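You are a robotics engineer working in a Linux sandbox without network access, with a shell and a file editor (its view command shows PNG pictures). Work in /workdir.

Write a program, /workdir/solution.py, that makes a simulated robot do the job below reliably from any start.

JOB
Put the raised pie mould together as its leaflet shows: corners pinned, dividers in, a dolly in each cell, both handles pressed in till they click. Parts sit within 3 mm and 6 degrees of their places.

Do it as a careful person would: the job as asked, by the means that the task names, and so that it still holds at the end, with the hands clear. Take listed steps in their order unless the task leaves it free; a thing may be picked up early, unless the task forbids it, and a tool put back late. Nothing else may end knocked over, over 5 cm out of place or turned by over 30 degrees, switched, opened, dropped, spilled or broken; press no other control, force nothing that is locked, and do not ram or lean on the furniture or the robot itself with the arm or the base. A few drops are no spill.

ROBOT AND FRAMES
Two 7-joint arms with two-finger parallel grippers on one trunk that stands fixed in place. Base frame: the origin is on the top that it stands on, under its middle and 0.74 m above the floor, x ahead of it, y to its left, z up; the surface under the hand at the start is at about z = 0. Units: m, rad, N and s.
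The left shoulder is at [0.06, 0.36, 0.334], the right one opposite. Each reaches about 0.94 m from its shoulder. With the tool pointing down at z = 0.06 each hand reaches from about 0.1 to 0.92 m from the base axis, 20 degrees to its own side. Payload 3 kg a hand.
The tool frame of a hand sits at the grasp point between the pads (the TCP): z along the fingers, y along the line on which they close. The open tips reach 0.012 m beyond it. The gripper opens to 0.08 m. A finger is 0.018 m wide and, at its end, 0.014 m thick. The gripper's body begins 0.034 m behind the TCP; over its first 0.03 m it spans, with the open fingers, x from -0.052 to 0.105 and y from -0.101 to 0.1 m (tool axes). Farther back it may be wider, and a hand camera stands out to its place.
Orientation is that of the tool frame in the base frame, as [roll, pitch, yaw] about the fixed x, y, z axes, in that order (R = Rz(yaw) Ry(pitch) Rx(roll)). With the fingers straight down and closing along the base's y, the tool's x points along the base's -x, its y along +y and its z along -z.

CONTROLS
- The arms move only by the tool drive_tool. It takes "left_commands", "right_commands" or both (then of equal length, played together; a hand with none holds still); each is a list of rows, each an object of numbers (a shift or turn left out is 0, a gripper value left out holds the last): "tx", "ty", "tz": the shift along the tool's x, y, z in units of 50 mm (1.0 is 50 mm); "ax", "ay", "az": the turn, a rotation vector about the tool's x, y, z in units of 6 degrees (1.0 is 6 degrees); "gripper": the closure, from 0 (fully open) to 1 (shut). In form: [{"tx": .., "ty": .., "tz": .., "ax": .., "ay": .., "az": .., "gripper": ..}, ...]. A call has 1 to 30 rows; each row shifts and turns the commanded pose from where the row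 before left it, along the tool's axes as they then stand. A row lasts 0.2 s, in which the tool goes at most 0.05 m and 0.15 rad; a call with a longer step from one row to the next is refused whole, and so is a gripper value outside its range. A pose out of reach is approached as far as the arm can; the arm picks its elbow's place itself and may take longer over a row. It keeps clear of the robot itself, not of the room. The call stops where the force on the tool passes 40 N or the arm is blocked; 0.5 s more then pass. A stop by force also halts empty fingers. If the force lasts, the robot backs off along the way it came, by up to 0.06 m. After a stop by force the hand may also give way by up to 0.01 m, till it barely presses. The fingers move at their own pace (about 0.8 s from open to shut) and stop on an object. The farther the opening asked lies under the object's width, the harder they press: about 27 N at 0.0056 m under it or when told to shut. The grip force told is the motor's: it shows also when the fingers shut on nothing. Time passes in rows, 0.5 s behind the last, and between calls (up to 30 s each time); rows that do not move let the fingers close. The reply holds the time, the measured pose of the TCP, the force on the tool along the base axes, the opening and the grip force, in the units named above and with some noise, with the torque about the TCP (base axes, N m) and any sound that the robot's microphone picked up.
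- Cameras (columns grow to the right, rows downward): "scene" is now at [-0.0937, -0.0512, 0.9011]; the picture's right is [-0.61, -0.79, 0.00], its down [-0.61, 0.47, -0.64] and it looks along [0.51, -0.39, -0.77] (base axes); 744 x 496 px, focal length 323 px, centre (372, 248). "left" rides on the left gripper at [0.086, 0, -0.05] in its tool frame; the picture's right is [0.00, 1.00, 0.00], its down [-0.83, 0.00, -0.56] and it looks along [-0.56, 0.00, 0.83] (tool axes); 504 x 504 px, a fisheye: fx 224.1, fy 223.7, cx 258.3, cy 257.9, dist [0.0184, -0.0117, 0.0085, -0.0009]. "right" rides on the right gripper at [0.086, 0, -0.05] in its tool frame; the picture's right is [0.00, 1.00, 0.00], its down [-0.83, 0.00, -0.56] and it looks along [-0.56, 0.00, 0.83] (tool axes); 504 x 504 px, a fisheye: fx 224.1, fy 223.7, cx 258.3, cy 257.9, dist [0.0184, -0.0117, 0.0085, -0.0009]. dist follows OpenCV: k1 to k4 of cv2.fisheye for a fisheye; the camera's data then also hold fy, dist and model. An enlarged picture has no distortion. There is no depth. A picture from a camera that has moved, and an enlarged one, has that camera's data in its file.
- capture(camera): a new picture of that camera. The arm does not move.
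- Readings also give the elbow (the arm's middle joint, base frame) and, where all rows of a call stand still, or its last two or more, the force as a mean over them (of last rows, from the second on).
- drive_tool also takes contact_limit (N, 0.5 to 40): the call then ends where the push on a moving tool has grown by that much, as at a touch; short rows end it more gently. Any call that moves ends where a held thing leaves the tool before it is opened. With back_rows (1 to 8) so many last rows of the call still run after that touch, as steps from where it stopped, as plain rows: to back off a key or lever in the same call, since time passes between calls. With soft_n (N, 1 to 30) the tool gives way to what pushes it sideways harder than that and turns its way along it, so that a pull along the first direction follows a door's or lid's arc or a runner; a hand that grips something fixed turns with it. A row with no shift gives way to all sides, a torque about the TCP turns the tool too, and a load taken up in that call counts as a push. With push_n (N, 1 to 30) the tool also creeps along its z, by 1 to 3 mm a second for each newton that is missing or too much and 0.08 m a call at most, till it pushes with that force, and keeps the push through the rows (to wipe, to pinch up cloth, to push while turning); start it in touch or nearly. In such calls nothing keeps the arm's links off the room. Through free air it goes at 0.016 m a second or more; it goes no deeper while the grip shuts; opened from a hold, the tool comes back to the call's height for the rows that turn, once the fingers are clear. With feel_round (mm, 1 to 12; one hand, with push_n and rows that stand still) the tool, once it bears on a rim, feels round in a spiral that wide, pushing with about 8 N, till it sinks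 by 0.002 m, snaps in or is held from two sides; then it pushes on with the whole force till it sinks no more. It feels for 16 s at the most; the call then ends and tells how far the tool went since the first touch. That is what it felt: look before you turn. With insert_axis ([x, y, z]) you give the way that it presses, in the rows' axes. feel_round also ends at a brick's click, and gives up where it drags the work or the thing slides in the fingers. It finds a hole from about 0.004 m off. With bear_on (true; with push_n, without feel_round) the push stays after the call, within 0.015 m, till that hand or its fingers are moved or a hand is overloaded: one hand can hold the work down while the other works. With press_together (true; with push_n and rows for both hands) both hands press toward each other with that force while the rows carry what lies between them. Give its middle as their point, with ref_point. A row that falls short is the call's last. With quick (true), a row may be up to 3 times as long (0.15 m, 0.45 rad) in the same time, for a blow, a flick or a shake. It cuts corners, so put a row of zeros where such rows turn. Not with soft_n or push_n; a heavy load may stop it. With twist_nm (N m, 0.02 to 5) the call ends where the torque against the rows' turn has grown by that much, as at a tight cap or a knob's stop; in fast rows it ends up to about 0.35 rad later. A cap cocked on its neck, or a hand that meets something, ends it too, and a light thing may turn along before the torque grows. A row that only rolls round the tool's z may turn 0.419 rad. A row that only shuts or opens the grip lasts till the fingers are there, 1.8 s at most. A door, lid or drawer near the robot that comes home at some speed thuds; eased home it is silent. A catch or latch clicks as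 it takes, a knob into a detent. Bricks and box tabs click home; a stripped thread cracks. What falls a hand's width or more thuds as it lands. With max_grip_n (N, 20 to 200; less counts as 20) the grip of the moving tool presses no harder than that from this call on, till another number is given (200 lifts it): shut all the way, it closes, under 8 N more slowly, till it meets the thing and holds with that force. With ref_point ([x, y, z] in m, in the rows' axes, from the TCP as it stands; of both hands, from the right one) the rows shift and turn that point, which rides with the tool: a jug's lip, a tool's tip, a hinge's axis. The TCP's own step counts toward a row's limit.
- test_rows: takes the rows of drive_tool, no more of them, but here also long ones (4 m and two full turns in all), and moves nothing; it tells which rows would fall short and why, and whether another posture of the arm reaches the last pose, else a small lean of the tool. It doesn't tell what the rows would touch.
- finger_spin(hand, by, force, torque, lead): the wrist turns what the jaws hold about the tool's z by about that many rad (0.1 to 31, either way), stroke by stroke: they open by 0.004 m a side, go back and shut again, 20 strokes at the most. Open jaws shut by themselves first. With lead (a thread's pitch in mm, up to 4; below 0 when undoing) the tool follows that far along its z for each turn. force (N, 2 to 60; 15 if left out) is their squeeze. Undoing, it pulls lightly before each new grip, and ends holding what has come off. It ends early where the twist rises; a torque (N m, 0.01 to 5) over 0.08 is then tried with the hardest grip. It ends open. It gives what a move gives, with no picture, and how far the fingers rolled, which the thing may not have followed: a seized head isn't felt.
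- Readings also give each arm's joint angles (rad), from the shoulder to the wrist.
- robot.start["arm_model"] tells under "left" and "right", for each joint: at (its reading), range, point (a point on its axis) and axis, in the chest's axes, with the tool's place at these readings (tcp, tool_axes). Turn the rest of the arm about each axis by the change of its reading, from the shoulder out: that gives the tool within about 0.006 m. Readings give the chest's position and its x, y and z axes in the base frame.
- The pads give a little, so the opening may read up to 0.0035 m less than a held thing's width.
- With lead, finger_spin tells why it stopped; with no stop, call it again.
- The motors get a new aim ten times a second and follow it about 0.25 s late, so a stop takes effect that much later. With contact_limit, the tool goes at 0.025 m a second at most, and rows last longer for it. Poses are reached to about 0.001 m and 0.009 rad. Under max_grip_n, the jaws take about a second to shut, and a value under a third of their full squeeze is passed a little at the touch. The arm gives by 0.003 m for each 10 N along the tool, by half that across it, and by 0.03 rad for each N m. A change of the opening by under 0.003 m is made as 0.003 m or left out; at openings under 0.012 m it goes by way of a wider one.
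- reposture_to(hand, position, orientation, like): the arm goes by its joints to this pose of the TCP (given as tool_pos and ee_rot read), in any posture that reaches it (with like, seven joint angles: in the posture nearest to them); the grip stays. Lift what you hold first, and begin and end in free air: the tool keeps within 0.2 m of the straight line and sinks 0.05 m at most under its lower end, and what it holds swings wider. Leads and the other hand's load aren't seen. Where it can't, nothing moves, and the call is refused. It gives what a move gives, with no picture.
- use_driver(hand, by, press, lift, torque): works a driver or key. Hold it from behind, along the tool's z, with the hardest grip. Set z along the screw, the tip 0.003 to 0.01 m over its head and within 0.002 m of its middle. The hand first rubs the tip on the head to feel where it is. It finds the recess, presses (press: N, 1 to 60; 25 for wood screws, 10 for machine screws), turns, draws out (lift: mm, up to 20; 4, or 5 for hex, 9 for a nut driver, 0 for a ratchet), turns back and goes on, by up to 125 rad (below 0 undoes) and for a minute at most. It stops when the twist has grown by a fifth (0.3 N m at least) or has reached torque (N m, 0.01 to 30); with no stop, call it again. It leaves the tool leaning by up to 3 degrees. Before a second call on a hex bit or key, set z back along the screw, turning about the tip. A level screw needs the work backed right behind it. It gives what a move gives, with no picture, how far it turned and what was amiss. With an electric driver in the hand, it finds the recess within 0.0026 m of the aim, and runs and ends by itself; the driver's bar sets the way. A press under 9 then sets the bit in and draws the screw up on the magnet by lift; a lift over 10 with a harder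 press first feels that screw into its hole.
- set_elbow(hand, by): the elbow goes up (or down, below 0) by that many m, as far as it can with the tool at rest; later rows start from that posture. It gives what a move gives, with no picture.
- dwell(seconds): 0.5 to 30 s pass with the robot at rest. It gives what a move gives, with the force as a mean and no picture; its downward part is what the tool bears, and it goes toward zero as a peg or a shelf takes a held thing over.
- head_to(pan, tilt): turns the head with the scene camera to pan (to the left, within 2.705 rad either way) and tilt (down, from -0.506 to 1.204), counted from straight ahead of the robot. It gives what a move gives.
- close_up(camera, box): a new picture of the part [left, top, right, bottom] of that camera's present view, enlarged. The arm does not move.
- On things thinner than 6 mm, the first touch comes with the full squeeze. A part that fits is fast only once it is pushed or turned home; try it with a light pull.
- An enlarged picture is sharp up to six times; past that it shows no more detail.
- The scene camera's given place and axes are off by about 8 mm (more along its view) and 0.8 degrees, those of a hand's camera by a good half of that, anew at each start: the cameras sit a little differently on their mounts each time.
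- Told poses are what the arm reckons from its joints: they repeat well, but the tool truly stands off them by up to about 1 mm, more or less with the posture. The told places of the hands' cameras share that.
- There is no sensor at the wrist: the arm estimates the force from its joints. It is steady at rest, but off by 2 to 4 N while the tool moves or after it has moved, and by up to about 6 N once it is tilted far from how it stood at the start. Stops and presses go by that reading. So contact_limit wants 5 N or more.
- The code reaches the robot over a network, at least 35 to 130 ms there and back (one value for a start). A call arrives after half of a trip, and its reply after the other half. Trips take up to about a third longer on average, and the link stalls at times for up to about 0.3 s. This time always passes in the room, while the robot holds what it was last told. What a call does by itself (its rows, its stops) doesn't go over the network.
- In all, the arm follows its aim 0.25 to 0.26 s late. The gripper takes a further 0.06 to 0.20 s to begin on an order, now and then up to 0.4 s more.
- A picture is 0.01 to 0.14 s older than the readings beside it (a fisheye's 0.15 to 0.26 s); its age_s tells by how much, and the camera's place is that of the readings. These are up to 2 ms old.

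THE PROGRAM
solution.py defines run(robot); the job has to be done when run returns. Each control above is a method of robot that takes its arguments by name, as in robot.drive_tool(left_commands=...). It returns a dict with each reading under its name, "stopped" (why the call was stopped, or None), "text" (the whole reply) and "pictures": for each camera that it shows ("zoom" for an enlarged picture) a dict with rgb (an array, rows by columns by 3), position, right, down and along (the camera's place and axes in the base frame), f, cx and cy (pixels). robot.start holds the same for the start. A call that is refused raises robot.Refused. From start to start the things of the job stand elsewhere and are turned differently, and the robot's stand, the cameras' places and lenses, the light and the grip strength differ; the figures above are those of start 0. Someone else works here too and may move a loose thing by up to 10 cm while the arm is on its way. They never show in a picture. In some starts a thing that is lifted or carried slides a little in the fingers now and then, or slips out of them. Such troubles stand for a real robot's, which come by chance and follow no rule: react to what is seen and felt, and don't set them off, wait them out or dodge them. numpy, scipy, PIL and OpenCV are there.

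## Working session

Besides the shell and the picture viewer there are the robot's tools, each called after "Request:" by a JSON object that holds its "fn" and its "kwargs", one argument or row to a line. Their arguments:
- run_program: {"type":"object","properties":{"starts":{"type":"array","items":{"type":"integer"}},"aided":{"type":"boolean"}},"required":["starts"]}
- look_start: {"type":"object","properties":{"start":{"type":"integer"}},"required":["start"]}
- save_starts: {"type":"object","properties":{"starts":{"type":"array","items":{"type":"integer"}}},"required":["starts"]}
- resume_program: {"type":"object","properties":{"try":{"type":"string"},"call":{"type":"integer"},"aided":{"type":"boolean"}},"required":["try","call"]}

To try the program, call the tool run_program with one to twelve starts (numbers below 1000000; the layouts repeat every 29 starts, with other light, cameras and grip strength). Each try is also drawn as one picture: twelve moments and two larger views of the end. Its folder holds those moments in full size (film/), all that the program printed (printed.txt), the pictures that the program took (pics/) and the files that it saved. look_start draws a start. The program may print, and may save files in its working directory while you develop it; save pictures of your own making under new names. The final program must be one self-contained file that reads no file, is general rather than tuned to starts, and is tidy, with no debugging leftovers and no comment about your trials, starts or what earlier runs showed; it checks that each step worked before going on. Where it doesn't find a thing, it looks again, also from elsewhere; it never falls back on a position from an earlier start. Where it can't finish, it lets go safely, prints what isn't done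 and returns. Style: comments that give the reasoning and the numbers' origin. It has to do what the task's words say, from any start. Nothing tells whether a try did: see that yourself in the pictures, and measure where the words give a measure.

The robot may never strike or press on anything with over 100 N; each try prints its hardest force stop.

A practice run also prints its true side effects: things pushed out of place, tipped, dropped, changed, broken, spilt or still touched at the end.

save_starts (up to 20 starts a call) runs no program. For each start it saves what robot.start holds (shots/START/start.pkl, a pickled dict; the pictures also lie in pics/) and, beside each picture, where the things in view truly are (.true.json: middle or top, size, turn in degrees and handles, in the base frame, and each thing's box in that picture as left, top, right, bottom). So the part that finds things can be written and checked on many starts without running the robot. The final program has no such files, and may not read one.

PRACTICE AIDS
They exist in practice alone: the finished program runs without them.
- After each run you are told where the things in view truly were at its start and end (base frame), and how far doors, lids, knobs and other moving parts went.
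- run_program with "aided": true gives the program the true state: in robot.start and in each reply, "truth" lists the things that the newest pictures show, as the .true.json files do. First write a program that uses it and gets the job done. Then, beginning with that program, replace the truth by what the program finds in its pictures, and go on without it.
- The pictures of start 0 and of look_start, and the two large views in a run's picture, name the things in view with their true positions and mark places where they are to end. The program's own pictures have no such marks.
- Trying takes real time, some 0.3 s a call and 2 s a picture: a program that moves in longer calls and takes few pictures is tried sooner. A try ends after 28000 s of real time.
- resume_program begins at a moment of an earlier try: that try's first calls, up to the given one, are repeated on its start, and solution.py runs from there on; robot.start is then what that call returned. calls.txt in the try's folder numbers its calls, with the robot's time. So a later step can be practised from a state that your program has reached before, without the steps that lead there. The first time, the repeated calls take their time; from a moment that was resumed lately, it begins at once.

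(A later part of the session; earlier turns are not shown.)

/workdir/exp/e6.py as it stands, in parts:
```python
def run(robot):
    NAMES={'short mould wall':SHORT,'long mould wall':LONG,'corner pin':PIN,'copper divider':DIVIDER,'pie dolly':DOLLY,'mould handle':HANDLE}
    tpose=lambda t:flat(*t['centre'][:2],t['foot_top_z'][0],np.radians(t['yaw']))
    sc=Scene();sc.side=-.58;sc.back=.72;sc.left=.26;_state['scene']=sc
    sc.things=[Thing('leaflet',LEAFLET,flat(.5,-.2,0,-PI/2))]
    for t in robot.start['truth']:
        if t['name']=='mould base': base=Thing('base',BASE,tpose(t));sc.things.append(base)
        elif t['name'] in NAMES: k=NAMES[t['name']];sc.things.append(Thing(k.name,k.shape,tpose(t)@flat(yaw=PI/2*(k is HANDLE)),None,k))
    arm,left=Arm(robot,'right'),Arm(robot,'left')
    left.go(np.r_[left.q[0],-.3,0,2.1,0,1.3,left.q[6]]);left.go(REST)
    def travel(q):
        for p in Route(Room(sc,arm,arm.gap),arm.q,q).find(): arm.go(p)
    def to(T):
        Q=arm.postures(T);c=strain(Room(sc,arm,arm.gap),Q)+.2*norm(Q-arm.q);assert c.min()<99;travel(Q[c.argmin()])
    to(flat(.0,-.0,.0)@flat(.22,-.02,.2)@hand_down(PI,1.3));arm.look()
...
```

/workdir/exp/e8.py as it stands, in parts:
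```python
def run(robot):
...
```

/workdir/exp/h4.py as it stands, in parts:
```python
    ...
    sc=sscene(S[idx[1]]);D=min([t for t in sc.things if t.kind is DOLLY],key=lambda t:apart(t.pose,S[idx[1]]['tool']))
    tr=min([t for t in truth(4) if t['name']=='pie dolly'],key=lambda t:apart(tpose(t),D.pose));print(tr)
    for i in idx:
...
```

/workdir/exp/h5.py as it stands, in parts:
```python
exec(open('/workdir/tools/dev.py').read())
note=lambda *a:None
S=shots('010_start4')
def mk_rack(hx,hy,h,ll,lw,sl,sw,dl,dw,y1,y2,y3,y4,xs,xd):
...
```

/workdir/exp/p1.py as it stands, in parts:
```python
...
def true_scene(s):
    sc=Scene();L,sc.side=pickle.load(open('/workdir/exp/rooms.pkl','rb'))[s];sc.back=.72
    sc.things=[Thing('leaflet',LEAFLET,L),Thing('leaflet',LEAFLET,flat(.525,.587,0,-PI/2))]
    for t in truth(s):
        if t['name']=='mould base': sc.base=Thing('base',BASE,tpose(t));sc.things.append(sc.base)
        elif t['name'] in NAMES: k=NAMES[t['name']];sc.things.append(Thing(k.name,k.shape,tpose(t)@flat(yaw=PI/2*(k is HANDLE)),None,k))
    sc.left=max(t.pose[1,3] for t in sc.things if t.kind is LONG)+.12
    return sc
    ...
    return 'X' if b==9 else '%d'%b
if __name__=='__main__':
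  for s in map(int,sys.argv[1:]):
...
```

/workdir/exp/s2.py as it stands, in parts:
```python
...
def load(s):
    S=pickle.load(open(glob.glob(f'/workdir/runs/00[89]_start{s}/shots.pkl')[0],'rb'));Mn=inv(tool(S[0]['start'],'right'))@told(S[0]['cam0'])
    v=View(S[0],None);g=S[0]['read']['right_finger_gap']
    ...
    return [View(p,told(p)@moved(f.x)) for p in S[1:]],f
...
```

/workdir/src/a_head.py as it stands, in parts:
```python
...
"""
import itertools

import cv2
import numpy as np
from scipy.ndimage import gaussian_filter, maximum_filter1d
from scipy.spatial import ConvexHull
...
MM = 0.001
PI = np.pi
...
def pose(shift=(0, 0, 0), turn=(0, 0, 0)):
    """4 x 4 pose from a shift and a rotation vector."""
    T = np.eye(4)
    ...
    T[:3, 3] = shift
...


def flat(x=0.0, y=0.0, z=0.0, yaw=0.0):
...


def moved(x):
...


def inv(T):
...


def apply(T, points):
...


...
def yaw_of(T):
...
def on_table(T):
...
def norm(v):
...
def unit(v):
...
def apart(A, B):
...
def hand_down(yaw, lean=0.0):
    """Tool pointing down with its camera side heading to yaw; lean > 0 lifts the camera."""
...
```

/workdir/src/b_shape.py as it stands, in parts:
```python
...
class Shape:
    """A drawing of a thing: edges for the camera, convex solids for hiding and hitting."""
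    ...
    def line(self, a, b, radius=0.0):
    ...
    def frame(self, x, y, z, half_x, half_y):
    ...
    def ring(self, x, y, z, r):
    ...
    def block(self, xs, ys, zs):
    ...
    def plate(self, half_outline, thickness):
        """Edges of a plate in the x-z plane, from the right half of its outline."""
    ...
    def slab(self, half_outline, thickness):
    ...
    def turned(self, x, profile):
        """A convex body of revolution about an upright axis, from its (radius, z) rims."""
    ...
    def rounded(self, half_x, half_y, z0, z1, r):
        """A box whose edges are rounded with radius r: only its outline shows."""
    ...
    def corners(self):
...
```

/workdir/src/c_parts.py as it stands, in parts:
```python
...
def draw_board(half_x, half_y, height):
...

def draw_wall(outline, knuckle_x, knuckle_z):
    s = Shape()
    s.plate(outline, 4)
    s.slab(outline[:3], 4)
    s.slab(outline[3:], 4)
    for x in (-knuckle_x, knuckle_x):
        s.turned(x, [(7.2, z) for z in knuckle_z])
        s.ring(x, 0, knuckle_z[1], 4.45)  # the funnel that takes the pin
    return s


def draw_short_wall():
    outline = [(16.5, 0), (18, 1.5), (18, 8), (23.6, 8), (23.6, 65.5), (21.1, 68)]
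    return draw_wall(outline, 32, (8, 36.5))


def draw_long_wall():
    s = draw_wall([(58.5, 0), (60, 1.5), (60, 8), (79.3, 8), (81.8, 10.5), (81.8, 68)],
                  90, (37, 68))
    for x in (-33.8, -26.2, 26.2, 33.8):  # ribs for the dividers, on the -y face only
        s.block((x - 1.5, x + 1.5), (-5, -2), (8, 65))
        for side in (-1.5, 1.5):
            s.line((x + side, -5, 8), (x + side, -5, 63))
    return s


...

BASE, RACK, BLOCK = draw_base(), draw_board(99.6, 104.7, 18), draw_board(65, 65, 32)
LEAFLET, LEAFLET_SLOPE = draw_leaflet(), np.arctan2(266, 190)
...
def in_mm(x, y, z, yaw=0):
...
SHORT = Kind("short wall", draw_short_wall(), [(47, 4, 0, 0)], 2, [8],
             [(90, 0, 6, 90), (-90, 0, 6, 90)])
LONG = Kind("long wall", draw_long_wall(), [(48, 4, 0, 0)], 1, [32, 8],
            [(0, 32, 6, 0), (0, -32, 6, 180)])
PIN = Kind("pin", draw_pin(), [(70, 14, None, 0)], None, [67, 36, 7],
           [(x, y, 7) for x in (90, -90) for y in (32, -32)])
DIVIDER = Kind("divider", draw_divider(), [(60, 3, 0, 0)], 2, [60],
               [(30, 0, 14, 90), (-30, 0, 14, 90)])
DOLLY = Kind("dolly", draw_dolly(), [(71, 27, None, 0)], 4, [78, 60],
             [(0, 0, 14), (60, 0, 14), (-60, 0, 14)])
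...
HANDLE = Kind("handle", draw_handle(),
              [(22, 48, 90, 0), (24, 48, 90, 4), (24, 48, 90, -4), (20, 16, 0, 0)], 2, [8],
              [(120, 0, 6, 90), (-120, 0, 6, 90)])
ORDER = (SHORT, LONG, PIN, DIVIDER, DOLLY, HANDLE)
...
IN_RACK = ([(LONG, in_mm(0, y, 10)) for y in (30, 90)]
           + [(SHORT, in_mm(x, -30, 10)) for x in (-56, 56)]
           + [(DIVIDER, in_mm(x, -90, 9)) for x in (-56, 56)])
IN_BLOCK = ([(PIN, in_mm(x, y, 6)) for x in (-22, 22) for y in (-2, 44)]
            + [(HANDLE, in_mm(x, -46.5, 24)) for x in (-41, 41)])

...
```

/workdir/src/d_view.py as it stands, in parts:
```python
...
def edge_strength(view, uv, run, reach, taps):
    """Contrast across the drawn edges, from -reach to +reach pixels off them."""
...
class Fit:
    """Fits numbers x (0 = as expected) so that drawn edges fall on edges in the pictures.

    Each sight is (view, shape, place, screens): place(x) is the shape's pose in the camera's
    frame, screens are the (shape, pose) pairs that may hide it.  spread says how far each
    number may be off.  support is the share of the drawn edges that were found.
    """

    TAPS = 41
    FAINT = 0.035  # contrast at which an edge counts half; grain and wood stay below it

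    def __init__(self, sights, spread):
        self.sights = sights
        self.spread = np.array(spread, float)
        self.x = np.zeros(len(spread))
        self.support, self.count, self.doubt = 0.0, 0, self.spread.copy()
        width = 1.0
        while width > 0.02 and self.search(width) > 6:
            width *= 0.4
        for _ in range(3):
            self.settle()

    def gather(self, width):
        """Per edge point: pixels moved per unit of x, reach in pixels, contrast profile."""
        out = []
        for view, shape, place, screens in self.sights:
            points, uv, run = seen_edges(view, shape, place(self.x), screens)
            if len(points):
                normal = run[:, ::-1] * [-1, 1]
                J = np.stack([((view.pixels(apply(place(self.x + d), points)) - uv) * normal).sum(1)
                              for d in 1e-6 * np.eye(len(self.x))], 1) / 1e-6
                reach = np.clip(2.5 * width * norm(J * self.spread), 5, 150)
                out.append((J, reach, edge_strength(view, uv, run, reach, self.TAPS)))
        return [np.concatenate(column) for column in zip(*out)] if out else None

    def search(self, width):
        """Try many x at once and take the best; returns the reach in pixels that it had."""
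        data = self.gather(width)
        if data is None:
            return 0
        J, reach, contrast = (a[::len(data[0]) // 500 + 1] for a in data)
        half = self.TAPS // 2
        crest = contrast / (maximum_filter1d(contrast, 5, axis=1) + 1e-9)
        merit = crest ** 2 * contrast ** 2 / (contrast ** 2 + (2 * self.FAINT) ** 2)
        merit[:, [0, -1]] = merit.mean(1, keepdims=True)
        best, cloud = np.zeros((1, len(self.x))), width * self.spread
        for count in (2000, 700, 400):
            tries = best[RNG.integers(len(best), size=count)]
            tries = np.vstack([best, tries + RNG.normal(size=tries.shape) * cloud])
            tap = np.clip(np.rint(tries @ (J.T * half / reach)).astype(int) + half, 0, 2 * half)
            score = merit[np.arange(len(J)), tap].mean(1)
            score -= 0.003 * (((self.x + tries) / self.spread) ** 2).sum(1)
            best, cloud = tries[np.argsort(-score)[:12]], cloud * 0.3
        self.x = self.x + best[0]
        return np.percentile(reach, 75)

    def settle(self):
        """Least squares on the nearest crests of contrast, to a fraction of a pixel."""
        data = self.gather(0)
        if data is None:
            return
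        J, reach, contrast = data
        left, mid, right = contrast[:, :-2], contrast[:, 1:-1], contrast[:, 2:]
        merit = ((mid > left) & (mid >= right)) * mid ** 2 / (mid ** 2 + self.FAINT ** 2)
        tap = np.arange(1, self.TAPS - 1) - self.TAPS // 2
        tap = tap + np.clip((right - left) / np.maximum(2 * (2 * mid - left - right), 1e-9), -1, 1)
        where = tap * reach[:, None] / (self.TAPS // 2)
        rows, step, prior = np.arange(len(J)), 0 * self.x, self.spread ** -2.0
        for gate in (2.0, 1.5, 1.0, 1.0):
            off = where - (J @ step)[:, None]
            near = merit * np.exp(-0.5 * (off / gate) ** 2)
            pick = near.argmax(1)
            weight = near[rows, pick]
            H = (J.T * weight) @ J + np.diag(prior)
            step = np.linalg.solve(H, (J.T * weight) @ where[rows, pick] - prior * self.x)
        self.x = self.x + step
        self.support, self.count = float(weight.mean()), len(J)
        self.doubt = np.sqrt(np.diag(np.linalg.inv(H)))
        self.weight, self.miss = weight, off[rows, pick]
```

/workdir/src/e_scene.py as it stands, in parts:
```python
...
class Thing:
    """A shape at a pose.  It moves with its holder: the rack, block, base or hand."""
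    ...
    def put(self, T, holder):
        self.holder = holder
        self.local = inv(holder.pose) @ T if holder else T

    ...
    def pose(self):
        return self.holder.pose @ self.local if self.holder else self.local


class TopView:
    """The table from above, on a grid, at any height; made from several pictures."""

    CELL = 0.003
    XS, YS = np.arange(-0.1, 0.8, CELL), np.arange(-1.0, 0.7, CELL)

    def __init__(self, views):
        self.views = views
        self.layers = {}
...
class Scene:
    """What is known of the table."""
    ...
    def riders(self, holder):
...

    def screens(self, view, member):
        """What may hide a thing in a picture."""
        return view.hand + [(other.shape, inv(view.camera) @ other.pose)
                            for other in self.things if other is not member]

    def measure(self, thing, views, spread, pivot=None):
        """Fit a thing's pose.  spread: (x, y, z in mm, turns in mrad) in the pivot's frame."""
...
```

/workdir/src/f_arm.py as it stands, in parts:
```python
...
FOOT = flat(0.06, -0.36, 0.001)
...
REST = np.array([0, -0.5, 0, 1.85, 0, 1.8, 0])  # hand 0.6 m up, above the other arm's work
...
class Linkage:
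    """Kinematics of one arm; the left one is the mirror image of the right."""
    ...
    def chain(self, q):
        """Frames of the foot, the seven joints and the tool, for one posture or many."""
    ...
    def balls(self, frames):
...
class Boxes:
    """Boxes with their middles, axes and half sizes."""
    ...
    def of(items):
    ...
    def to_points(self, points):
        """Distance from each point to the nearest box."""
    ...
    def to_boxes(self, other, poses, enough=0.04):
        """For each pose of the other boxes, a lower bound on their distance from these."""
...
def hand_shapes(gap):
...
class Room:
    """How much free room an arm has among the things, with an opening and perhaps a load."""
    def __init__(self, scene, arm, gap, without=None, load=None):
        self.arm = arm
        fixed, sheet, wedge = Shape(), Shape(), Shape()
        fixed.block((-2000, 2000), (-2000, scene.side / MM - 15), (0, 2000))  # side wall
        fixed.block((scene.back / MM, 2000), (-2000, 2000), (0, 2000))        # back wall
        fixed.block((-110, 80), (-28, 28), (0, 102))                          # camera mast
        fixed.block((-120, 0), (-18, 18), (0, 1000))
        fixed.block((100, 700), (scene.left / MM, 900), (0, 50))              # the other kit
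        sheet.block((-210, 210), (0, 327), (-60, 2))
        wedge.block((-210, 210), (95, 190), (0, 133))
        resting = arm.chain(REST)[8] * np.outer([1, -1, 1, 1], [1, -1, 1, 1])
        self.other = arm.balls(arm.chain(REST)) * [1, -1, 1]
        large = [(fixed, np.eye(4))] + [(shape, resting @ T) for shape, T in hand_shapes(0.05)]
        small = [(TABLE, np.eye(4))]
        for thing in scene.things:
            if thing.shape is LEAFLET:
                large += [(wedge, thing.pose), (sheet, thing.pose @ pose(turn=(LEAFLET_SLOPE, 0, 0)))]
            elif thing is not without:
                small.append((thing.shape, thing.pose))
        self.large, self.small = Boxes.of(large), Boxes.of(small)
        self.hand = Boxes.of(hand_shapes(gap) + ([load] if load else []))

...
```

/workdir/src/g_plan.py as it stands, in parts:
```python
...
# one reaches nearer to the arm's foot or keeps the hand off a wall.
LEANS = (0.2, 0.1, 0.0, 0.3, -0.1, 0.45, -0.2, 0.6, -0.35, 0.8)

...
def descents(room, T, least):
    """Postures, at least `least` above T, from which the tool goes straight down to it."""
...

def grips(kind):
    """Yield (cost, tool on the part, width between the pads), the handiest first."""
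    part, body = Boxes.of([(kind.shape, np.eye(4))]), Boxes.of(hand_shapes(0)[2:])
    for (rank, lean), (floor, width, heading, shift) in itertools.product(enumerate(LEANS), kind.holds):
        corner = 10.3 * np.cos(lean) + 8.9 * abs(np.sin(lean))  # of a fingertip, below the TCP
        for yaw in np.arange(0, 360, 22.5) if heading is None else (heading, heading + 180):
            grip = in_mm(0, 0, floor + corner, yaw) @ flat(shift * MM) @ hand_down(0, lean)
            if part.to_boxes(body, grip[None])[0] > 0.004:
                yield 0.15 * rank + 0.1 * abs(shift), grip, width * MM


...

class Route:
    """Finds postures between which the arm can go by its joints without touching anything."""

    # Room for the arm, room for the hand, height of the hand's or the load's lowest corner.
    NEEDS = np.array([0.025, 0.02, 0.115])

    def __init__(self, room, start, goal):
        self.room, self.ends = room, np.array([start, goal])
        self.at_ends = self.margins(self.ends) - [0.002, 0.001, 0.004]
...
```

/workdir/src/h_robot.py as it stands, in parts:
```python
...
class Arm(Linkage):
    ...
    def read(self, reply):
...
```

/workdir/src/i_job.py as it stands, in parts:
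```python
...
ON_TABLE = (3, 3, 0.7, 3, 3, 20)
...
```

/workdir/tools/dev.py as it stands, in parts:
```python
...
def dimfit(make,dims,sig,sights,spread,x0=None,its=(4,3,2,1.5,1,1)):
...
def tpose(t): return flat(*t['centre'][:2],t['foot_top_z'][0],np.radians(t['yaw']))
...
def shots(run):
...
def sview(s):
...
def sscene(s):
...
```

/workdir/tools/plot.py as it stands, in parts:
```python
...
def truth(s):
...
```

View /workdir/view/a.png

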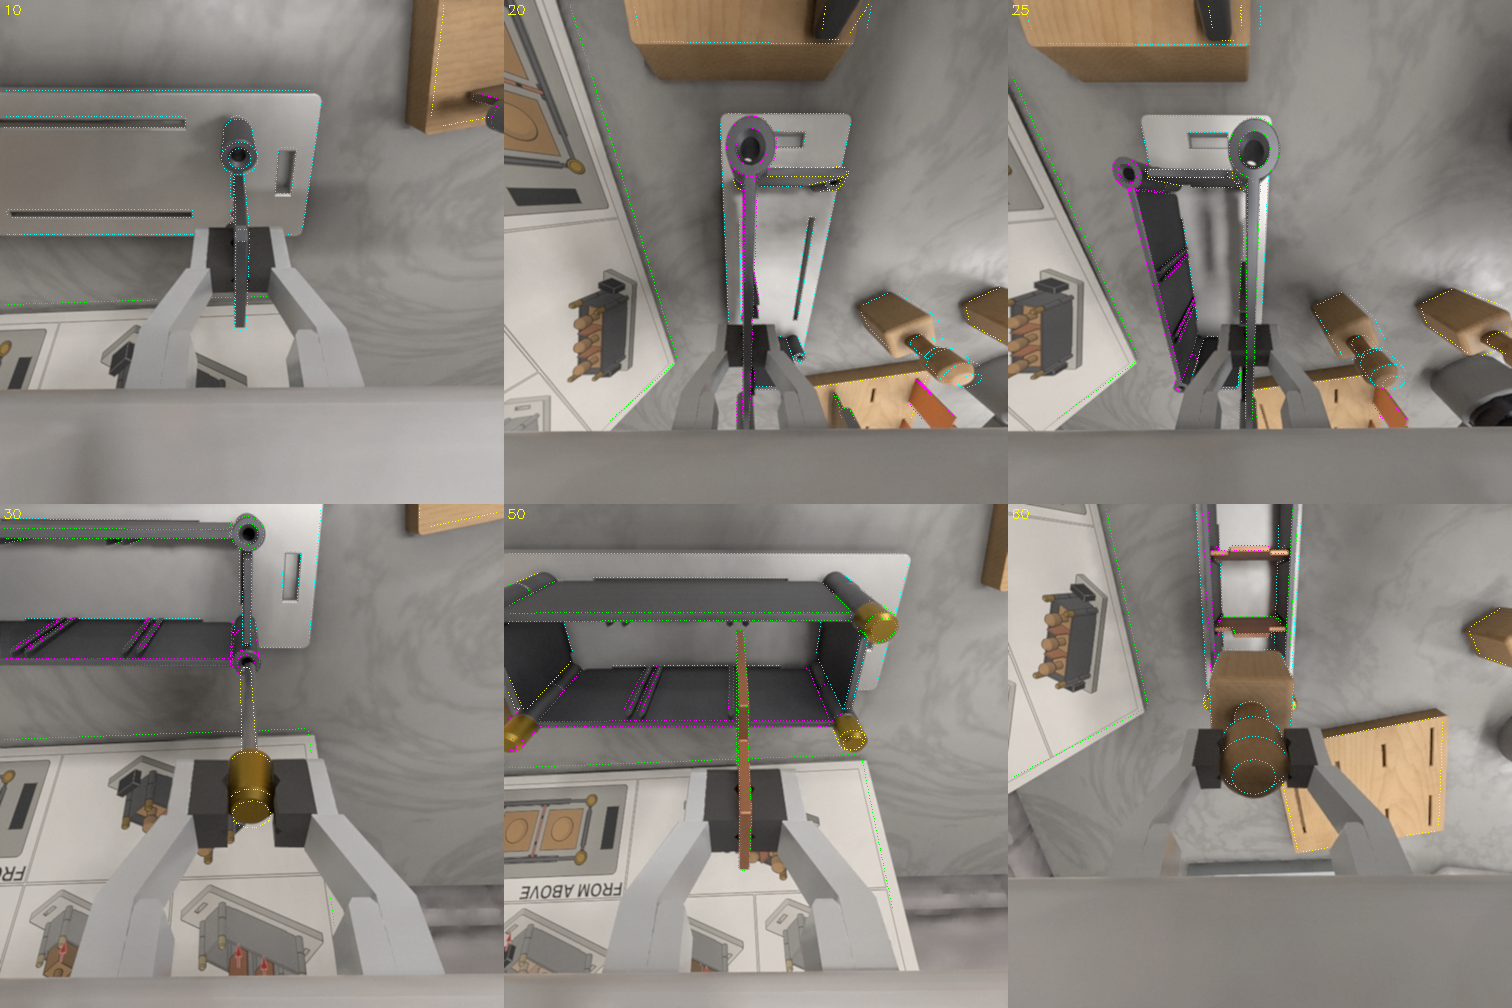

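```bash
cd /workdir && export OMP_NUM_THREADS=1 && python - <<'E'
import re
s=open('src/c_parts.py').read()
s=s.replace('''def draw_wall(''','''def draw_rack():
    s = draw_board(100, 105, 18)
    for k in (-1, 1):
        s.frame(0, 60 + k * 30, 18, 60.5, 2.4)
        s.frame(k * 56, -30, 18, 18.5, 2.4)
        s.frame(k * 56, -90, 18, 30.1, 2.0)
    return s


def draw_block():
    s = draw_board(65, 65, 32)
    for k in (-1, 1):
        s.ring(k * 22.4, -2, 32, 2.9)
        s.ring(k * 22.4, 43, 32, 2.9)
        s.frame(k * 41, -47, 32, 15.5, 4.6)
    return s


def draw_wall(''',1)
s=s.replace("draw_board(99.6, 104.7, 18), draw_board(65, 65, 32)","draw_rack(), draw_block()")
s=s.replace("for x in (-22, 22) for y in (-2, 44)","for x in (-22.4, 22.4) for y in (-2, 43)").replace("-46.5, 24","-47, 24")
open('src/c_parts.py','w').write(s)
E
cat > exp/h6.py <<'E'
exec(open('/workdir/tools/dev.py').read())
note=lambda *a:None
RUNS=[shots('010_start4'),shots('010_start28')]
def wall(outline,kx,kz,kr,fr,th):
    s=Shape();s.plate(outline,th);s.slab(outline[:3],th);s.slab(outline[3:],th)
    for x in (-kx,kx):
        s.turned(x,[(kr,z) for z in kz]);s.ring(x,0,kz[1],fr)
    return s
def mk_long(kr,fr,kt,th,top,kx):
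    s=wall([(58.5,0),(60,1.5),(60,8),(79.3,8),(81.8,10.5),(81.8,top)],kx,(37,kt),kr,fr,th)
    for x in (-33.8,-26.2,26.2,33.8):
        s.block((x-1.5,x+1.5),(-5,-2),(8,65))
        for side in (-1.5,1.5): s.line((x+side,-5,8),(x+side,-5,63))
    return s
def mk_short(kr,fr,kt,th,top,w): return wall([(16.5,0),(18,1.5),(18,8),(w,8),(w,top-2.5),(w-2.5,top)],32,(8,kt),kr,fr,th)
def mk_div(w,sh,t0,t1,top,th):
    s=Shape();o=[(w-2,0),(w,2),(w,sh),(t0,sh),(t1,top)];s.plate(o,th);s.slab(o[:3],th);s.slab(o[3:],th);return s
def mk_pin(r,z0,z1,r1,z2):
    s=Shape();s.turned(0,[(1,0),(2.5,3),(2.5,z0)]);s.turned(0,[(r,z0),(r,z1),(r1,z2)]);return s
def mk_handle(a,b,z1,r):
    s=Shape();s.rounded(a,b,8,z1,r);tab=[(13.5,0),(15,1.5),(15,8)];s.plate(tab,8);s.slab(tab,8);return s
def go(kind,mk,dims,spread):
    sights=[]
    for S in RUNS:
      for i in range(8,len(S)-1):
        if S[i]['data'].get('model')=='fisheye': continue
        if S is RUNS[1] and i>19: continue
        v=sview(S[i]);sc=sscene(S[i]);sc2=sscene(S[i+1])
        near=min((t for t in sc.things if t.kind),key=lambda t:norm((t.pose-S[i]['tool'])[:2,3]))
        if near.kind is not kind or near.held or not near.holder: continue
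        h=near.holder;h.put(next(t for t in sc2.things if t.name==h.name).pose,None)
        r=sc.riders;sc.riders=lambda t:[]
        h.put(sc.measure(h,[v,sview(S[i-1])],(2,2,.7,3,3,10)).pose,None);sc.riders=r
        slots=kind.places if h.name=='base' else [T for k,T in IN_RACK+IN_BLOCK if k is kind]
        T=min(slots,key=lambda T:apart(T,near.local));T=T@flat(yaw=PI*round(yaw_of(inv(T)@near.local)/PI))
        near.local=T;x0=sc.measure(near,[v],spread).x
        A=inv(v.camera)@near.pose;j=len(sights)
        sights.append((v,lambda x,A=A,j=j:A@moved(x[6*j:6*j+6]),sc.screens(v,near),x0))
    d,x=dimfit(mk,dims,{k:.5 for k in dims},[s[:3] for s in sights],np.tile(spread,len(sights))*.001,np.concatenate([s[3] for s in sights]))
    print(kind.name);print((x.reshape(-1,6)*1000).round(1))
go(LONG,mk_long,dict(kr=7.2,fr=4.45,kt=68,th=4,top=68,kx=90),(.4,.3,.05,10,.3,4))
go(SHORT,mk_short,dict(kr=7.2,fr=4.45,kt=36.5,th=4,top=68,w=23.6),(.4,.3,.05,10,.3,10))
go(DIVIDER,mk_div,dict(w=29.2,sh=56,t0=16,t1=12.9,top=78,th=2.9),(.4,.3,.05,10,.3,10))
go(PIN,mk_pin,dict(r=7,z0=67,z1=81,r1=5,z2=83),(.4,.4,.05,25,25,.1))
go(HANDLE,mk_handle,dict(a=23.9,b=7.9,z1=38,r=3.5),(.3,.3,.05,2,1,10))
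E
python exp/h6.py
```

```text
support 0.85 rms 0.39 kr=7.17(0.03) fr=4.44(0.04) kt=67.61(0.16) th=3.85(0.04) top=68.69(0.28) kx=90.05(0.13)
long wall
[[ 0.2 -0.4  0.   1.2  0.  -2.1]
 [ 0.   0.2 -0.   1.1 -0.  -0.8]
 [ 0.  -0.   0.   4.8 -0.1 -2.2]
 [ 0.3  0.2  0.  -0.7  0.   3.8]
 [-0.1  0.1 -0.  -1.3  0.  -2.1]]
support 0.81 rms 0.43 kr=7.32(0.02) fr=4.49(0.02) kt=35.69(0.11) th=3.89(0.02) top=67.37(0.09) w=23.56(0.05)
short wall
[[-0.2  0.3  0.   8.   0.  10.1]
 [ 0.  -0.2 -0.  -0.7 -0.  -3. ]
 [-0.3  0.6 -0.   1.3 -0.   3.9]
 [ 0.4  0.  -0.  -3.5 -0.   1.9]
 [-0.7  0.8  0.   1.7  0.   0.3]
 [-0.2  0.3  0.  -0.9 -0.   0.7]
 [ 0.2 -0.8 -0.   4.7 -0.  -3.6]
 [-0.2 -0.1 -0.   1.6 -0.   4.2]]
support 0.90 rms 0.34 w=29.11(0.18) sh=55.78(0.31) t0=15.82(0.19) t1=12.84(0.08) top=77.85(0.19) th=3.02(0.02)
divider
[[ -0.5   0.7   0.    0.3  -0.   -6.3]
 [  0.1   0.2   0.   -5.5   0.   -0.7]
 [  0.2   0.5  -0.   -6.3   0.    3.1]
 [  0.3  -0.7   0.  -12.    0.   10.7]]
support 0.89 rms 0.33 r=7.07(0.02) z0=67.04(0.24) z1=80.77(0.24) r1=4.91(0.02) z2=82.77(0.24)
pin
[[ -0.1  -0.1  -0.    5.9  28.4  -0. ]
 [  0.   -0.1  -0.    4.4  -0.4  -0. ]
 [  0.1   0.2   0.  -28.3  10.4   0. ]
 [  0.4  -0.1   0.    8.9  -1.8  -0. ]
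 [ -0.    0.    0.   21.  -14.2  -0. ]
 [ -0.   -0.1  -0.    7.7  -5.6   0. ]
 [  0.2   0.4   0.   -8.1 -29.4   0. ]
 [  0.3  -0.4  -0.   -1.3  10.9  -0. ]]
support 0.96 rms 0.22 a=23.82(0.06) b=7.82(0.08) z1=37.95(0.19) r=3.47(0.26)
handle
[[ 0.1  0.5  0.  -0.4  0.1 -0.5]
 [-0.5 -0.2 -0.   0.3 -0.1 -1. ]
 [ 0.   0.2  0.  -1.1 -0.1 -5.6]
 [-0.1 -0.1 -0.   0.9  0.  -0.7]]
```

```bash
cd /workdir && export OMP_NUM_THREADS=1 && sed -i 's/32, (8, 36.5))/32, (8, 35.9))/; s/90, (37, 68))/90, (37, 67.3))/; s/(23.6, 65.5), (21.1, 68)/(23.6, 65.1), (21.1, 67.6)/' src/c_parts.py && cat > exp/h7.py <<'E'
exec(open('/workdir/tools/dev.py').read())
note=lambda *a:None
RUNS=[shots('010_start4'),shots('010_start28')]
rg=np.random.default_rng(1);out=[]
for S in RUNS:
    for i in range(7,len(S)-2):
        if S is RUNS[1] and i>20: continue
        v=sview(S[i]);sc=sscene(S[i])
        roots=[t for t in sc.things if not t.holder and not t.held and t.name!='leaflet']
        t=min(roots,key=lambda t:Boxes.of([(t.shape,t.pose)]).to_points(S[i]['tool'][None,:3,3]*[1,1,0])[0])
        for r in sc.riders(t):
            slots=r.kind.places if t.name=='base' else [T for k,T in IN_RACK+IN_BLOCK if k is r.kind]
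            T=min(slots,key=lambda T:apart(T,r.local));r.local=T@flat(yaw=PI/2*round(yaw_of(inv(T)@r.local)/PI*2))
        T0=on_table(t.pose)
        for k in range(5):
            a=rg.random()*7;d=(0,.014,.022,.04,.07)[k]
            t.put(T0@flat(d*np.cos(a),d*np.sin(a),0,(k>0)*rg.normal()*.05),None)
            f=sc.measure(t,[v],ON_TABLE)
            g=f.gather(0)
            if g: out.append((i,t.name,v.fisheye,k,apart(f.pose,T0),g[0].astype('f4'),g[2].astype('f4'),f.x))
pickle.dump(out,open('/tmp/h7.pkl','wb'))
E
time python exp/h7.py; cat > exp/h8.py <<'E'
exec(open('/workdir/tools/dev.py').read())
D=pickle.load(open('/tmp/h7.pkl','rb'))
def stat(J,c,faint,mode):
    m=c**2/(c**2+faint**2)
    if mode==0: return m[:,18:23].mean(1).mean()-np.r_[m[:,:8].mean(),m[:,-8:].mean()].mean()
    l,mid,r=c[:,:-2],c[:,1:-1],c[:,2:];pk=((mid>l)&(mid>=r))*m[:,1:-1];x=(np.arange(39)-19)/4
    if mode==1: return (pk*np.exp(-.5*(x/.6)**2)).max(1).mean()
    w=(pk*(mid/c.max(1,keepdims=True))*np.exp(-.5*(x/.7)**2)).max(1)
    if mode==2: return w.mean()
    A=J[:,:2]/(norm(J[:,:2])[:,None]+1e-9)
    import scipy.linalg
    return scipy.linalg.eigh((A.T*w)@A,A.T@A+np.eye(2))[0][0]
for faint,mode in [(.035,0),(.035,1),(.02,2),(.035,2),(.02,3),(.035,3)]:
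    print(faint,mode)
    for name in('base','rack','block','dolly'):
      o=''
      for fish in (True,False):
        tr=[stat(d[5],d[6],faint,mode) for d in D if d[1]==name and d[2]==fish and d[3]==0]
        fa=[stat(d[5],d[6],faint,mode) for d in D if d[1]==name and d[2]==fish and d[4]>.008]
        o+=f' true {np.percentile(tr,[0,50]).round(2)} false {np.percentile(fa,[50,90,100]).round(2)} |'
      print('  ',name.ljust(6),o)
E
python exp/h8.py
```

```text
0.035 0
   base    true [0.25 0.39] false [0.08 0.31 0.37] | true [0.25 0.46] false [0.06 0.24 0.41] |
   rack    true [0.28 0.32] false [0.05 0.14 0.18] | true [0.38 0.44] false [0.06 0.16 0.22] |
   block   true [0.37 0.44] false [0.07 0.16 0.24] | true [0.27 0.37] false [0.08 0.18 0.28] |
   dolly   true [0.37 0.43] false [0.04 0.07 0.08] | true [0.42 0.44] false [0.06 0.11 0.13] |
0.035 1
   base    true [0.66 0.78] false [0.44 0.61 0.65] | true [0.49 0.73] false [0.32 0.53 0.69] |
   rack    true [0.7  0.73] false [0.38 0.54 0.59] | true [0.65 0.69] false [0.32 0.42 0.57] |
   block   true [0.63 0.73] false [0.35 0.46 0.58] | true [0.54 0.62] false [0.3  0.39 0.45] |
   dolly   true [0.66 0.71] false [0.3  0.46 0.49] | true [0.63 0.72] false [0.21 0.35 0.36] |
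0.02 2
   base    true [0.57 0.67] false [0.36 0.5  0.59] | true [0.46 0.68] false [0.3  0.51 0.68] |
   rack    true [0.59 0.62] false [0.33 0.45 0.5 ] | true [0.59 0.65] false [0.33 0.42 0.5 ] |
   block   true [0.59 0.69] false [0.34 0.43 0.53] | true [0.51 0.62] false [0.32 0.4  0.5 ] |
   dolly   true [0.67 0.69] false [0.32 0.39 0.4 ] | true [0.68 0.69] false [0.28 0.35 0.39] |
0.035 2
   base    true [0.56 0.65] false [0.31 0.47 0.56] | true [0.44 0.67] false [0.24 0.46 0.66] |
   rack    true [0.58 0.61] false [0.28 0.42 0.46] | true [0.57 0.62] false [0.27 0.35 0.45] |
   block   true [0.57 0.67] false [0.26 0.38 0.47] | true [0.47 0.59] false [0.25 0.34 0.43] |
   dolly   true [0.62 0.65] false [0.26 0.33 0.35] | true [0.62 0.66] false [0.2  0.29 0.3 ] |
0.02 3
   base    true [0.52 0.62] false [0.28 0.36 0.41] | true [0.35 0.59] false [0.26 0.33 0.43] |
   rack    true [0.56 0.59] false [0.26 0.32 0.38] | true [0.5 0.6] false [0.28 0.35 0.4 ] |
   block   true [0.55 0.66] false [0.29 0.36 0.5 ] | true [0.46 0.53] false [0.25 0.32 0.37] |
   dolly   true [0.62 0.64] false [0.28 0.34 0.37] | true [0.62 0.64] false [0.25 0.34 0.36] |
0.035 3
   base    true [0.51 0.62] false [0.23 0.32 0.36] | true [0.34 0.58] false [0.19 0.28 0.4 ] |
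   rack    true [0.54 0.58] false [0.19 0.28 0.32] | true [0.49 0.59] false [0.2  0.27 0.36] |
   block   true [0.53 0.65] false [0.21 0.3  0.44] | true [0.43 0.51] false [0.16 0.26 0.3 ] |
   dolly   true [0.57 0.6 ] false [0.19 0.27 0.32] | true [0.55 0.6 ] false [0.16 0.27 0.28] |
real	1m35.960s
user	1m33.344s
sys	0m0.299s
```

```bash
cd /workdir && export OMP_NUM_THREADS=1 && python - <<'E'
s=open('src/d_view.py').read()
s=s.replace('''    number may be off.  support is the share of the drawn edges that were found.
''','''    number may be off.  support is the share of the drawn edges that were found, in the
    direction where it is least: a thing that has slid along its long edges keeps those.
''')
s=s.replace('''"""Per edge point: pixels moved per unit of x, reach in pixels, contrast profile."""''','''"""Per edge point: pixels moved per unit of x, reach in pixels, contrasts, direction."""''')
s=s.replace("edge_strength(view, uv, run, reach, self.TAPS)))","edge_strength(view, uv, run, reach, self.TAPS), run))")
s=s.replace("J, reach, contrast = (a[::","J, reach, contrast, _ = (a[::").replace("J, reach, contrast = data","J, reach, contrast, run = data")
s=s.replace("rows, step, prior = np.arange(len(J)), 0 * self.x, self.spread ** -2.0","rows, step = np.arange(len(J)), 0 * self.x\n        prior = 3 / self.spread ** 2  # neighbours on an edge err alike: three count as one")
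s=s[:s.index("        self.support, self.count = float")]+'''        found = (merit * mid)[rows, pick] / (contrast.max(1) + 1e-9)
        found *= np.exp(-0.5 * (off[rows, pick] / 0.7) ** 2)
        self.support = eigvalsh((run.T * found) @ run, run.T @ run + np.eye(2))[0]
        self.count = len(J)
'''
s=s.replace("self.support, self.count, self.doubt = 0.0, 0, self.spread.copy()","self.support, self.count = 0.0, 0")
open('src/d_view.py','w').write(s)
s=open('src/a_head.py').read()
s=s.replace("import itertools\n","import copy\nimport functools\nimport itertools\n").replace("from scipy.ndimage","from scipy.linalg import eigvalsh\nfrom scipy.ndimage")
open('src/a_head.py','w').write(s)

s=open('src/f_arm.py').read()
s=s.replace('''        resting = arm.chain(REST)[8] * np.outer([1, -1, 1, 1], [1, -1, 1, 1])
        self.other = arm.balls(arm.chain(REST)) * [1, -1, 1]
        large = [(fixed, np.eye(4))] + [(shape, resting @ T) for shape, T in hand_shapes(0.05)]
''','''        resting = arm.other.chain(arm.other.q)
        self.other = arm.other.balls(resting)
        large = [(fixed, np.eye(4))] + [(shape, resting[8] @ T) for shape, T in hand_shapes(0.08)]
''')
open('src/f_arm.py','w').write(s)

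s=open('src/g_plan.py').read()
s=s.replace("LEANS = (0.2, 0.1, 0.0, 0.3, -0.1, 0.45, -0.2, 0.6, -0.35, 0.8)","LEANS = (0.2, 0.1, 0.0, 0.3, -0.1, 0.45, -0.2, 0.6, -0.35, 0.8, -0.5, 1.0, -0.7, 1.15, 1.3)")
a=s.index("def grips(kind)");b=s.index("class Route")
s=s[:a]+'''@functools.cache
def grips(kind):
    """(cost, tool on the part, width between the pads) of every grip, the handiest first."""
    part, body = Boxes.of([(kind.shape, np.eye(4))]), Boxes.of(hand_shapes(0)[2:])
    found = []
    for (rank, lean), hold in itertools.product(enumerate(LEANS), kind.holds):
        floor, width, heading, shift = hold
        corner = 10.3 * np.cos(lean) + 8.9 * abs(np.sin(lean))  # of a fingertip, below the TCP
        for yaw in np.arange(0, 360, 22.5) if heading is None else (heading, heading + 180):
            grip = in_mm(0, 0, floor + corner, yaw) @ flat(shift * MM) @ hand_down(0, lean)
            if part.to_boxes(body, grip[None])[0] > 0.004:
                found.append((0.15 * rank + 0.1 * abs(shift), grip, width * MM))
    return found


TAKE_PLAY, PUT_PLAY = 0.010, 0.007  # opening beyond the part's width


class Way:
    """One end of a transfer: descents of the hand round a part, worked out once each."""

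    def __init__(self, scene, arm, part, play, least):
        self.rooms = {hold[1] * MM: Room(scene, arm, hold[1] * MM + play, without=part)
                      for hold in part.kind.holds}
        self.least, self.known = least, {}

    def __call__(self, T, width):
        key = width, *T.round(4).ravel()
        if key not in self.known:
            self.known[key] = descents(self.rooms[width], T, self.least)
        return self.known[key]


def way_to_take(scene, arm, part):
    return Way(scene, arm, part, TAKE_PLAY, 0.05)


def way_to_put(scene, arm, part):
    return Way(scene, arm, part, PUT_PLAY, part.kind.gates[0] + 0.01)


# grip: the tool on the part.  place: the part on its new holder (None: the table).
# over_part and over_place: postures straight above the two.
Plan = collections.namedtuple("Plan", "cost part grip width holder place over_part over_place")


def plan_transfer(scene, arm, part, holder, places):
    """The best grip and postures to take a part to one of some places, or None."""
    kind, best = part.kind, None
    taking, putting = way_to_take(scene, arm, part), way_to_put(scene, arm, part)
    held = part.holder is arm
    turns = np.linspace(0, 2 * PI, kind.turns or 16, endpoint=False)
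    places = [place @ flat(yaw=turn) for place in places for turn in turns]
    for extra, grip, width in [(0, inv(part.local), part.width)] if held else grips(kind):
        if best and best.cost < extra + 0.6:
            continue
        take, take_cost = (arm.q[None], np.zeros(1)) if held else taking(part.pose @ grip, width)
        for place in places if len(take) else ():
            put, put_cost = putting(pose_of(holder) @ place @ grip, width)
            if len(put):
                travel = abs(take - arm.q).max(1)[:, None] + 2 * abs(take[:, None] - put).max(2)
                cost = take_cost[:, None] + 1.5 * put_cost + 0.15 * travel + extra
                i, j = np.unravel_index(cost.argmin(), cost.shape)
                if not best or cost[i, j] < best.cost:
                    best = Plan(cost[i, j], part, grip, width, holder, place, take[i], put[j])
    return best


def floor_room(scene, thing, poses):
    """Free table round a thing if it stood at each of the poses."""
    ends = Shape()
    ends.block((-2000, 2000), (-2000, scene.side / MM), (0, 50))
    ends.block((-2000, 2000), (scene.left / MM, 2000), (0, 50))
    ends.block((-2000, 0), (-2000, 2000), (0, 50))
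    ends.block((0, 132), (-425, -295), (0, 50))  # the arm's foot
    others = [(other.shape, other.pose) for other in scene.things
              if other is not thing and not other.holder]
    body = Boxes.of([(thing.shape, np.eye(4))])
    return Boxes.of(others + [(ends, np.eye(4))]).to_boxes(body, np.array(poses))


def plan_relay(scene, arm, part, places):
    """A transfer to a free spot from which another grip takes the part on to its place."""
    spots = [(holder, T) for holder, slots in ((scene.rack, IN_RACK), (scene.block, IN_BLOCK))
             for kind, T in slots if kind is part.kind
             and all(apart(rider.local, T) > 0.01 for rider in scene.riders(holder))]
    if part.kind is DOLLY:  # the arm is handiest a third of a metre from its foot
        ring = [on_table(FOOT) @ flat(yaw=yaw) @ flat(reach) for reach in (0.35, 0.3, 0.4, 0.25)
                for yaw in sorted(np.arange(-1.5, 1.5, 0.15), key=abs)]
        spots = [(None, T) for T, free in zip(ring, floor_room(scene, part, ring)) if free > 0.03]
    for holder, T in spots[:12]:
        later, (twin, _) = copy.deepcopy((scene, (part, arm)), memo(scene, arm))
        twin.put(pose_of(holder) @ T, None)
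        if plan_transfer(later, arm, twin, later.base, places):
            plan = plan_transfer(scene, arm, part, holder, [T])
            if plan:
                return plan
    return None


def memo(scene, arm):
    return {id(x): x for x in [arm] + [t.shape for t in scene.things] + list(ORDER)}


def hardship(scene, arm, T, enough):
    """How hard the places still to be filled are to reach if the base stands at T."""
    later, total = copy.deepcopy(scene, memo(scene, arm)), 0
    later.base.put(T, None)
    for kind in ORDER:
        for part, place in zip(later.loose(kind), later.open_places(kind)):
            putting, cost = way_to_put(later, arm, part), 30
            for _, grip, width in grips(kind):
                if cost > 2.5:
                    cost = putting(T @ place @ grip, width)[1].min(initial=cost)
            total += max(cost - 2.5, 0)
            if total >= enough:
                return total
            part.put(T @ place, later.base)
    return total


def plan_tow(scene, arm, part, shifts):
    """A grip on a part in the base, and which shift of the base by it helps most, or None."""
    base, found = scene.base, None
    least = hardship(scene, arm, base.pose, np.inf)
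    room_now = floor_room(scene, base, [base.pose])[0]
    for shift in sorted(shifts, key=norm):
        price = 4 + 50 * norm(shift)
        path = [flat(*shift * share) @ base.pose for share in np.linspace(0.2, 1, 5)]
        if price >= least or floor_room(scene, base, path).min() < min(room_now, 0.006):
            continue
        cost = price + hardship(scene, arm, path[-1], least - price)
        if cost < least:
            least, found = cost, shift
    return found, least


'''+s[b:]
open('src/g_plan.py','w').write(s)
s=open('src/a_head.py').read()
s=s.replace("import copy\n","import collections\nimport copy\n")
open('src/a_head.py','w').write(s)
s=open('src/e_scene.py').read()
s=s.replace('''class TopView:''','''def pose_of(holder):
    return holder.pose if holder else np.eye(4)


class TopView:''')
s=s.replace("inv(holder.pose) @ T if holder else T","inv(pose_of(holder)) @ T").replace("self.holder.pose @ self.local if self.holder else self.local","pose_of(self.holder) @ self.local")
s=s.replace('''    def screens(self''','''    def loose(self, kind):
        return [part for part in self.things if part.kind is kind and part.holder is not self.base]

    def open_places(self, kind):
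        """Empty places on the base, the farthest from the arm's foot first."""
        taken = [part.local for part in self.riders(self.base) if part.kind is kind]
        places = [T for T in kind.places if all(apart(T, other) > 0.02 for other in taken)]
        return sorted(places, key=lambda T: -apart(self.base.pose @ T, FOOT))

    def screens(self''')
open('src/e_scene.py','w').write(s)
E
cat > exp/p4.py <<'E'
exec(open('/workdir/tools/dev.py').read())
note=lambda *a:None
NAMES={'short mould wall':SHORT,'long mould wall':LONG,'corner pin':PIN,'copper divider':DIVIDER,'pie dolly':DOLLY,'mould handle':HANDLE}
def true_scene(s):
    sc=Scene();L,sc.side=pickle.load(open('/workdir/exp/rooms.pkl','rb'))[s];sc.back=.72
    tr=truth(s);of=lambda k:[tpose(t) for t in tr if NAMES.get(t['name']) is k]
    sc.base=Thing('base',BASE,tpose(next(t for t in tr if t['name']=='mould base')))
    def frame(a,b,off):
        a,b=(np.mean([T[:2,3] for T in of(k)],0) for k in (a,b));d=unit(a-b);return flat(*(a-off*d),0,np.arctan2(d[1],d[0])-PI/2)
    sc.rack=Thing('rack',RACK,frame(LONG,SHORT,.06));sc.block=Thing('block',BLOCK,frame(PIN,HANDLE,.0205))
    sc.things=[Thing('leaflet',LEAFLET,L),Thing('leaflet',LEAFLET,flat(.525,.587,0,-PI/2)),sc.base,sc.rack,sc.block]
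    for h,kit in((sc.rack,IN_RACK),(sc.block,IN_BLOCK)): sc.things+=[Thing(k.name,k.shape,h.pose@T,h,k) for k,T in kit]
    sc.things+=[Thing('dolly',DOLLY.shape,T,None,DOLLY) for T in of(DOLLY)]
    sc.left=apply(sc.rack.pose,RACK.corners())[:,1].max()+.02
    return sc
R=Linkage('right');R.q=np.array([0,-.3,0,2.4,0,1.4,0]);R.other=Linkage('left');R.other.q=REST
if __name__=='__main__':
  for s in map(int,sys.argv[1:]):
    sc=true_scene(s);o='';t=time.time()
    for k in ORDER:
        o+=' |'
        while sc.loose(k):
            pl=sc.open_places(k);P=sorted(sc.loose(k),key=lambda t:-t.pose[1,3])
            plan=next(filter(None,(plan_transfer(sc,R,p,sc.base,[T]) for T in pl for p in P)),None)
            if not plan:
                plan=next(filter(None,(plan_relay(sc,R,p,pl) for p in P)),None);o+=' R' if plan else ' X'
            if plan: o+=' %.0f'%plan.cost;part=plan.part;part.put(pose_of(plan.holder)@plan.place,plan.holder);R.q=plan.over_place
            else: P[0].put(sc.base.pose@pl[0],sc.base);continue
            if k in(SHORT,LONG) and len(pl)==2:
                y=yaw_of(sc.base.pose)
                sh,c=plan_tow(sc,R,part,[d*np.array([np.cos(y+a),np.sin(y+a)]) for d in np.arange(.015,.125,.015) for a in np.arange(0,2*PI,PI if k is SHORT else PI/4)])
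                if sh is not None: sc.base.put(flat(*sh)@sc.base.pose,None);o+=f' T{(sh*1000).round()}'
                if c>0:o+='(%.0f)'%c
    print('%2d'%s,o,'%.0fs'%(time.time()-t),flush=True)
E
(timeout 560 python exp/p4.py $(seq 0 2 28) > /tmp/a.txt 2>&1 &  timeout 560 python exp/p4.py $(seq 1 2 28) > /tmp/b.txt 2>&1; wait); sort -n /tmp/a.txt /tmp/b.txt
```

```text
 0  | 2 3 | 1 2 | 1 1 1 2 | 2 5 | 3 1 1 | 2 3 23s
 1  | 0 1 | 1 2 | 1 1 1 2 | 2 1 | 2 5 2 | 2 4 27s
 2  | 1 2 | 1 3 | 1 1 1 2 | 1 3 | 3 2 4 | 1 R 2 3 30s
 3  | 1 1 | 1 2 | 1 1 2 2 | 1 1 | 2 1 7 | 2 R 3 3 25s
 4  | 1 1 | 0 1 | 1 1 1 2 | 1 1 | 1 3 3 | 2 2 19s
 5  | 1 1 | 1 3 | 1 1 2 2 | 1 1 | 2 4 4 | 1 R 5 3 26s
 6  | 0 0 | 0 1 | 1 1 1 1 | 0 0 | 2 2 | 2 R 3 2 16s
 7  | 1 2 | 2 5 | 1 2 2 3 | 2 2 | 1 7 4 | 2 3 42s
 8  | 2 T[90. -8.](9) 5 | 1(0) 2 | 1 1 2 2 | 2 6 | 1 1 1 | 2 R 1 7 44s
 9  | 2 T[60. -5.](35) 6 | 1(28) 2 | 1 1 3 3 | 2 4 | 2 1 4 | X X 90s
10  | 1 2 | 2 2 | 1 1 2 2 | 1 1 | 3 2 5 | 2 4 36s
11  | 1 T[30. -4.](6) 3 | 2(1) 2 | 1 1 2 3 | 1 2 | 1 1 3 | 2 R 3 8 49s
12  | 1(28) 4 | 1(28) 1 | 1 1 2 2 | 2 4 | 3 1 1 | 6 X 65s
13  | 2(28) 5 | 1 T[ -9. -59.](7) 3 | 1 1 2 2 | 2 4 | 1 1 2 | 2 R 1 6 89s
14  | 1 T[45.  5.](6) 3 | 1 2 | 1 1 2 2 | 1 2 | 2 3 5 | 2 6 39s
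15  | 1 1 | 1 2 | 1 1 2 2 | 1 1 | 3 1 5 | 2 R 4 4 25s
16  | 2 3 | 1 2 | 1 1 1 2 | 2 5 | 3 2 1 | 2 2 23s
17  | 2 T[30.  4.](6) 5 | 2(1) 2 | 1 1 2 3 | 2 4 | 1 1 2 | 2 R 1 7 45s
18  | 1 2 | 1 2 | 1 1 2 2 | 1 2 | 2 5 2 | 2 R 1 5 28s
19  | 2 T[15. -3.](32) 11 | 2(28) 2 | 1 1 3 3 | 2 6 | 3 3 | 2 X 84s
20  | 3 T[-1. 15.](34) 5 | 4 T[20. 22.](7) 7 | 2 2 3 5 | 2 3 | 2 4 5 | 2 R 1 4 76s
21  | 1 T[86. 28.](9) 3 | 1(1) 2 | 1 1 2 2 | 1 2 | 1 2 4 | 2 7 48s
22  | 1 0 | 0 2 | 1 1 2 2 | 0 0 | 2 3 7 | 2 R 2 1 18s
24  | 3 T[ 2. 45.](34) 4 | 2 T[22. 20.](6) 6 | 1 2 2 4 | 2 4 | 4 2 9 | 2 R 4 8 85s
26  | 1 1 | 0 2 | 1 1 1 2 | 1 0 | 1 5 X | 2 6 55s
```

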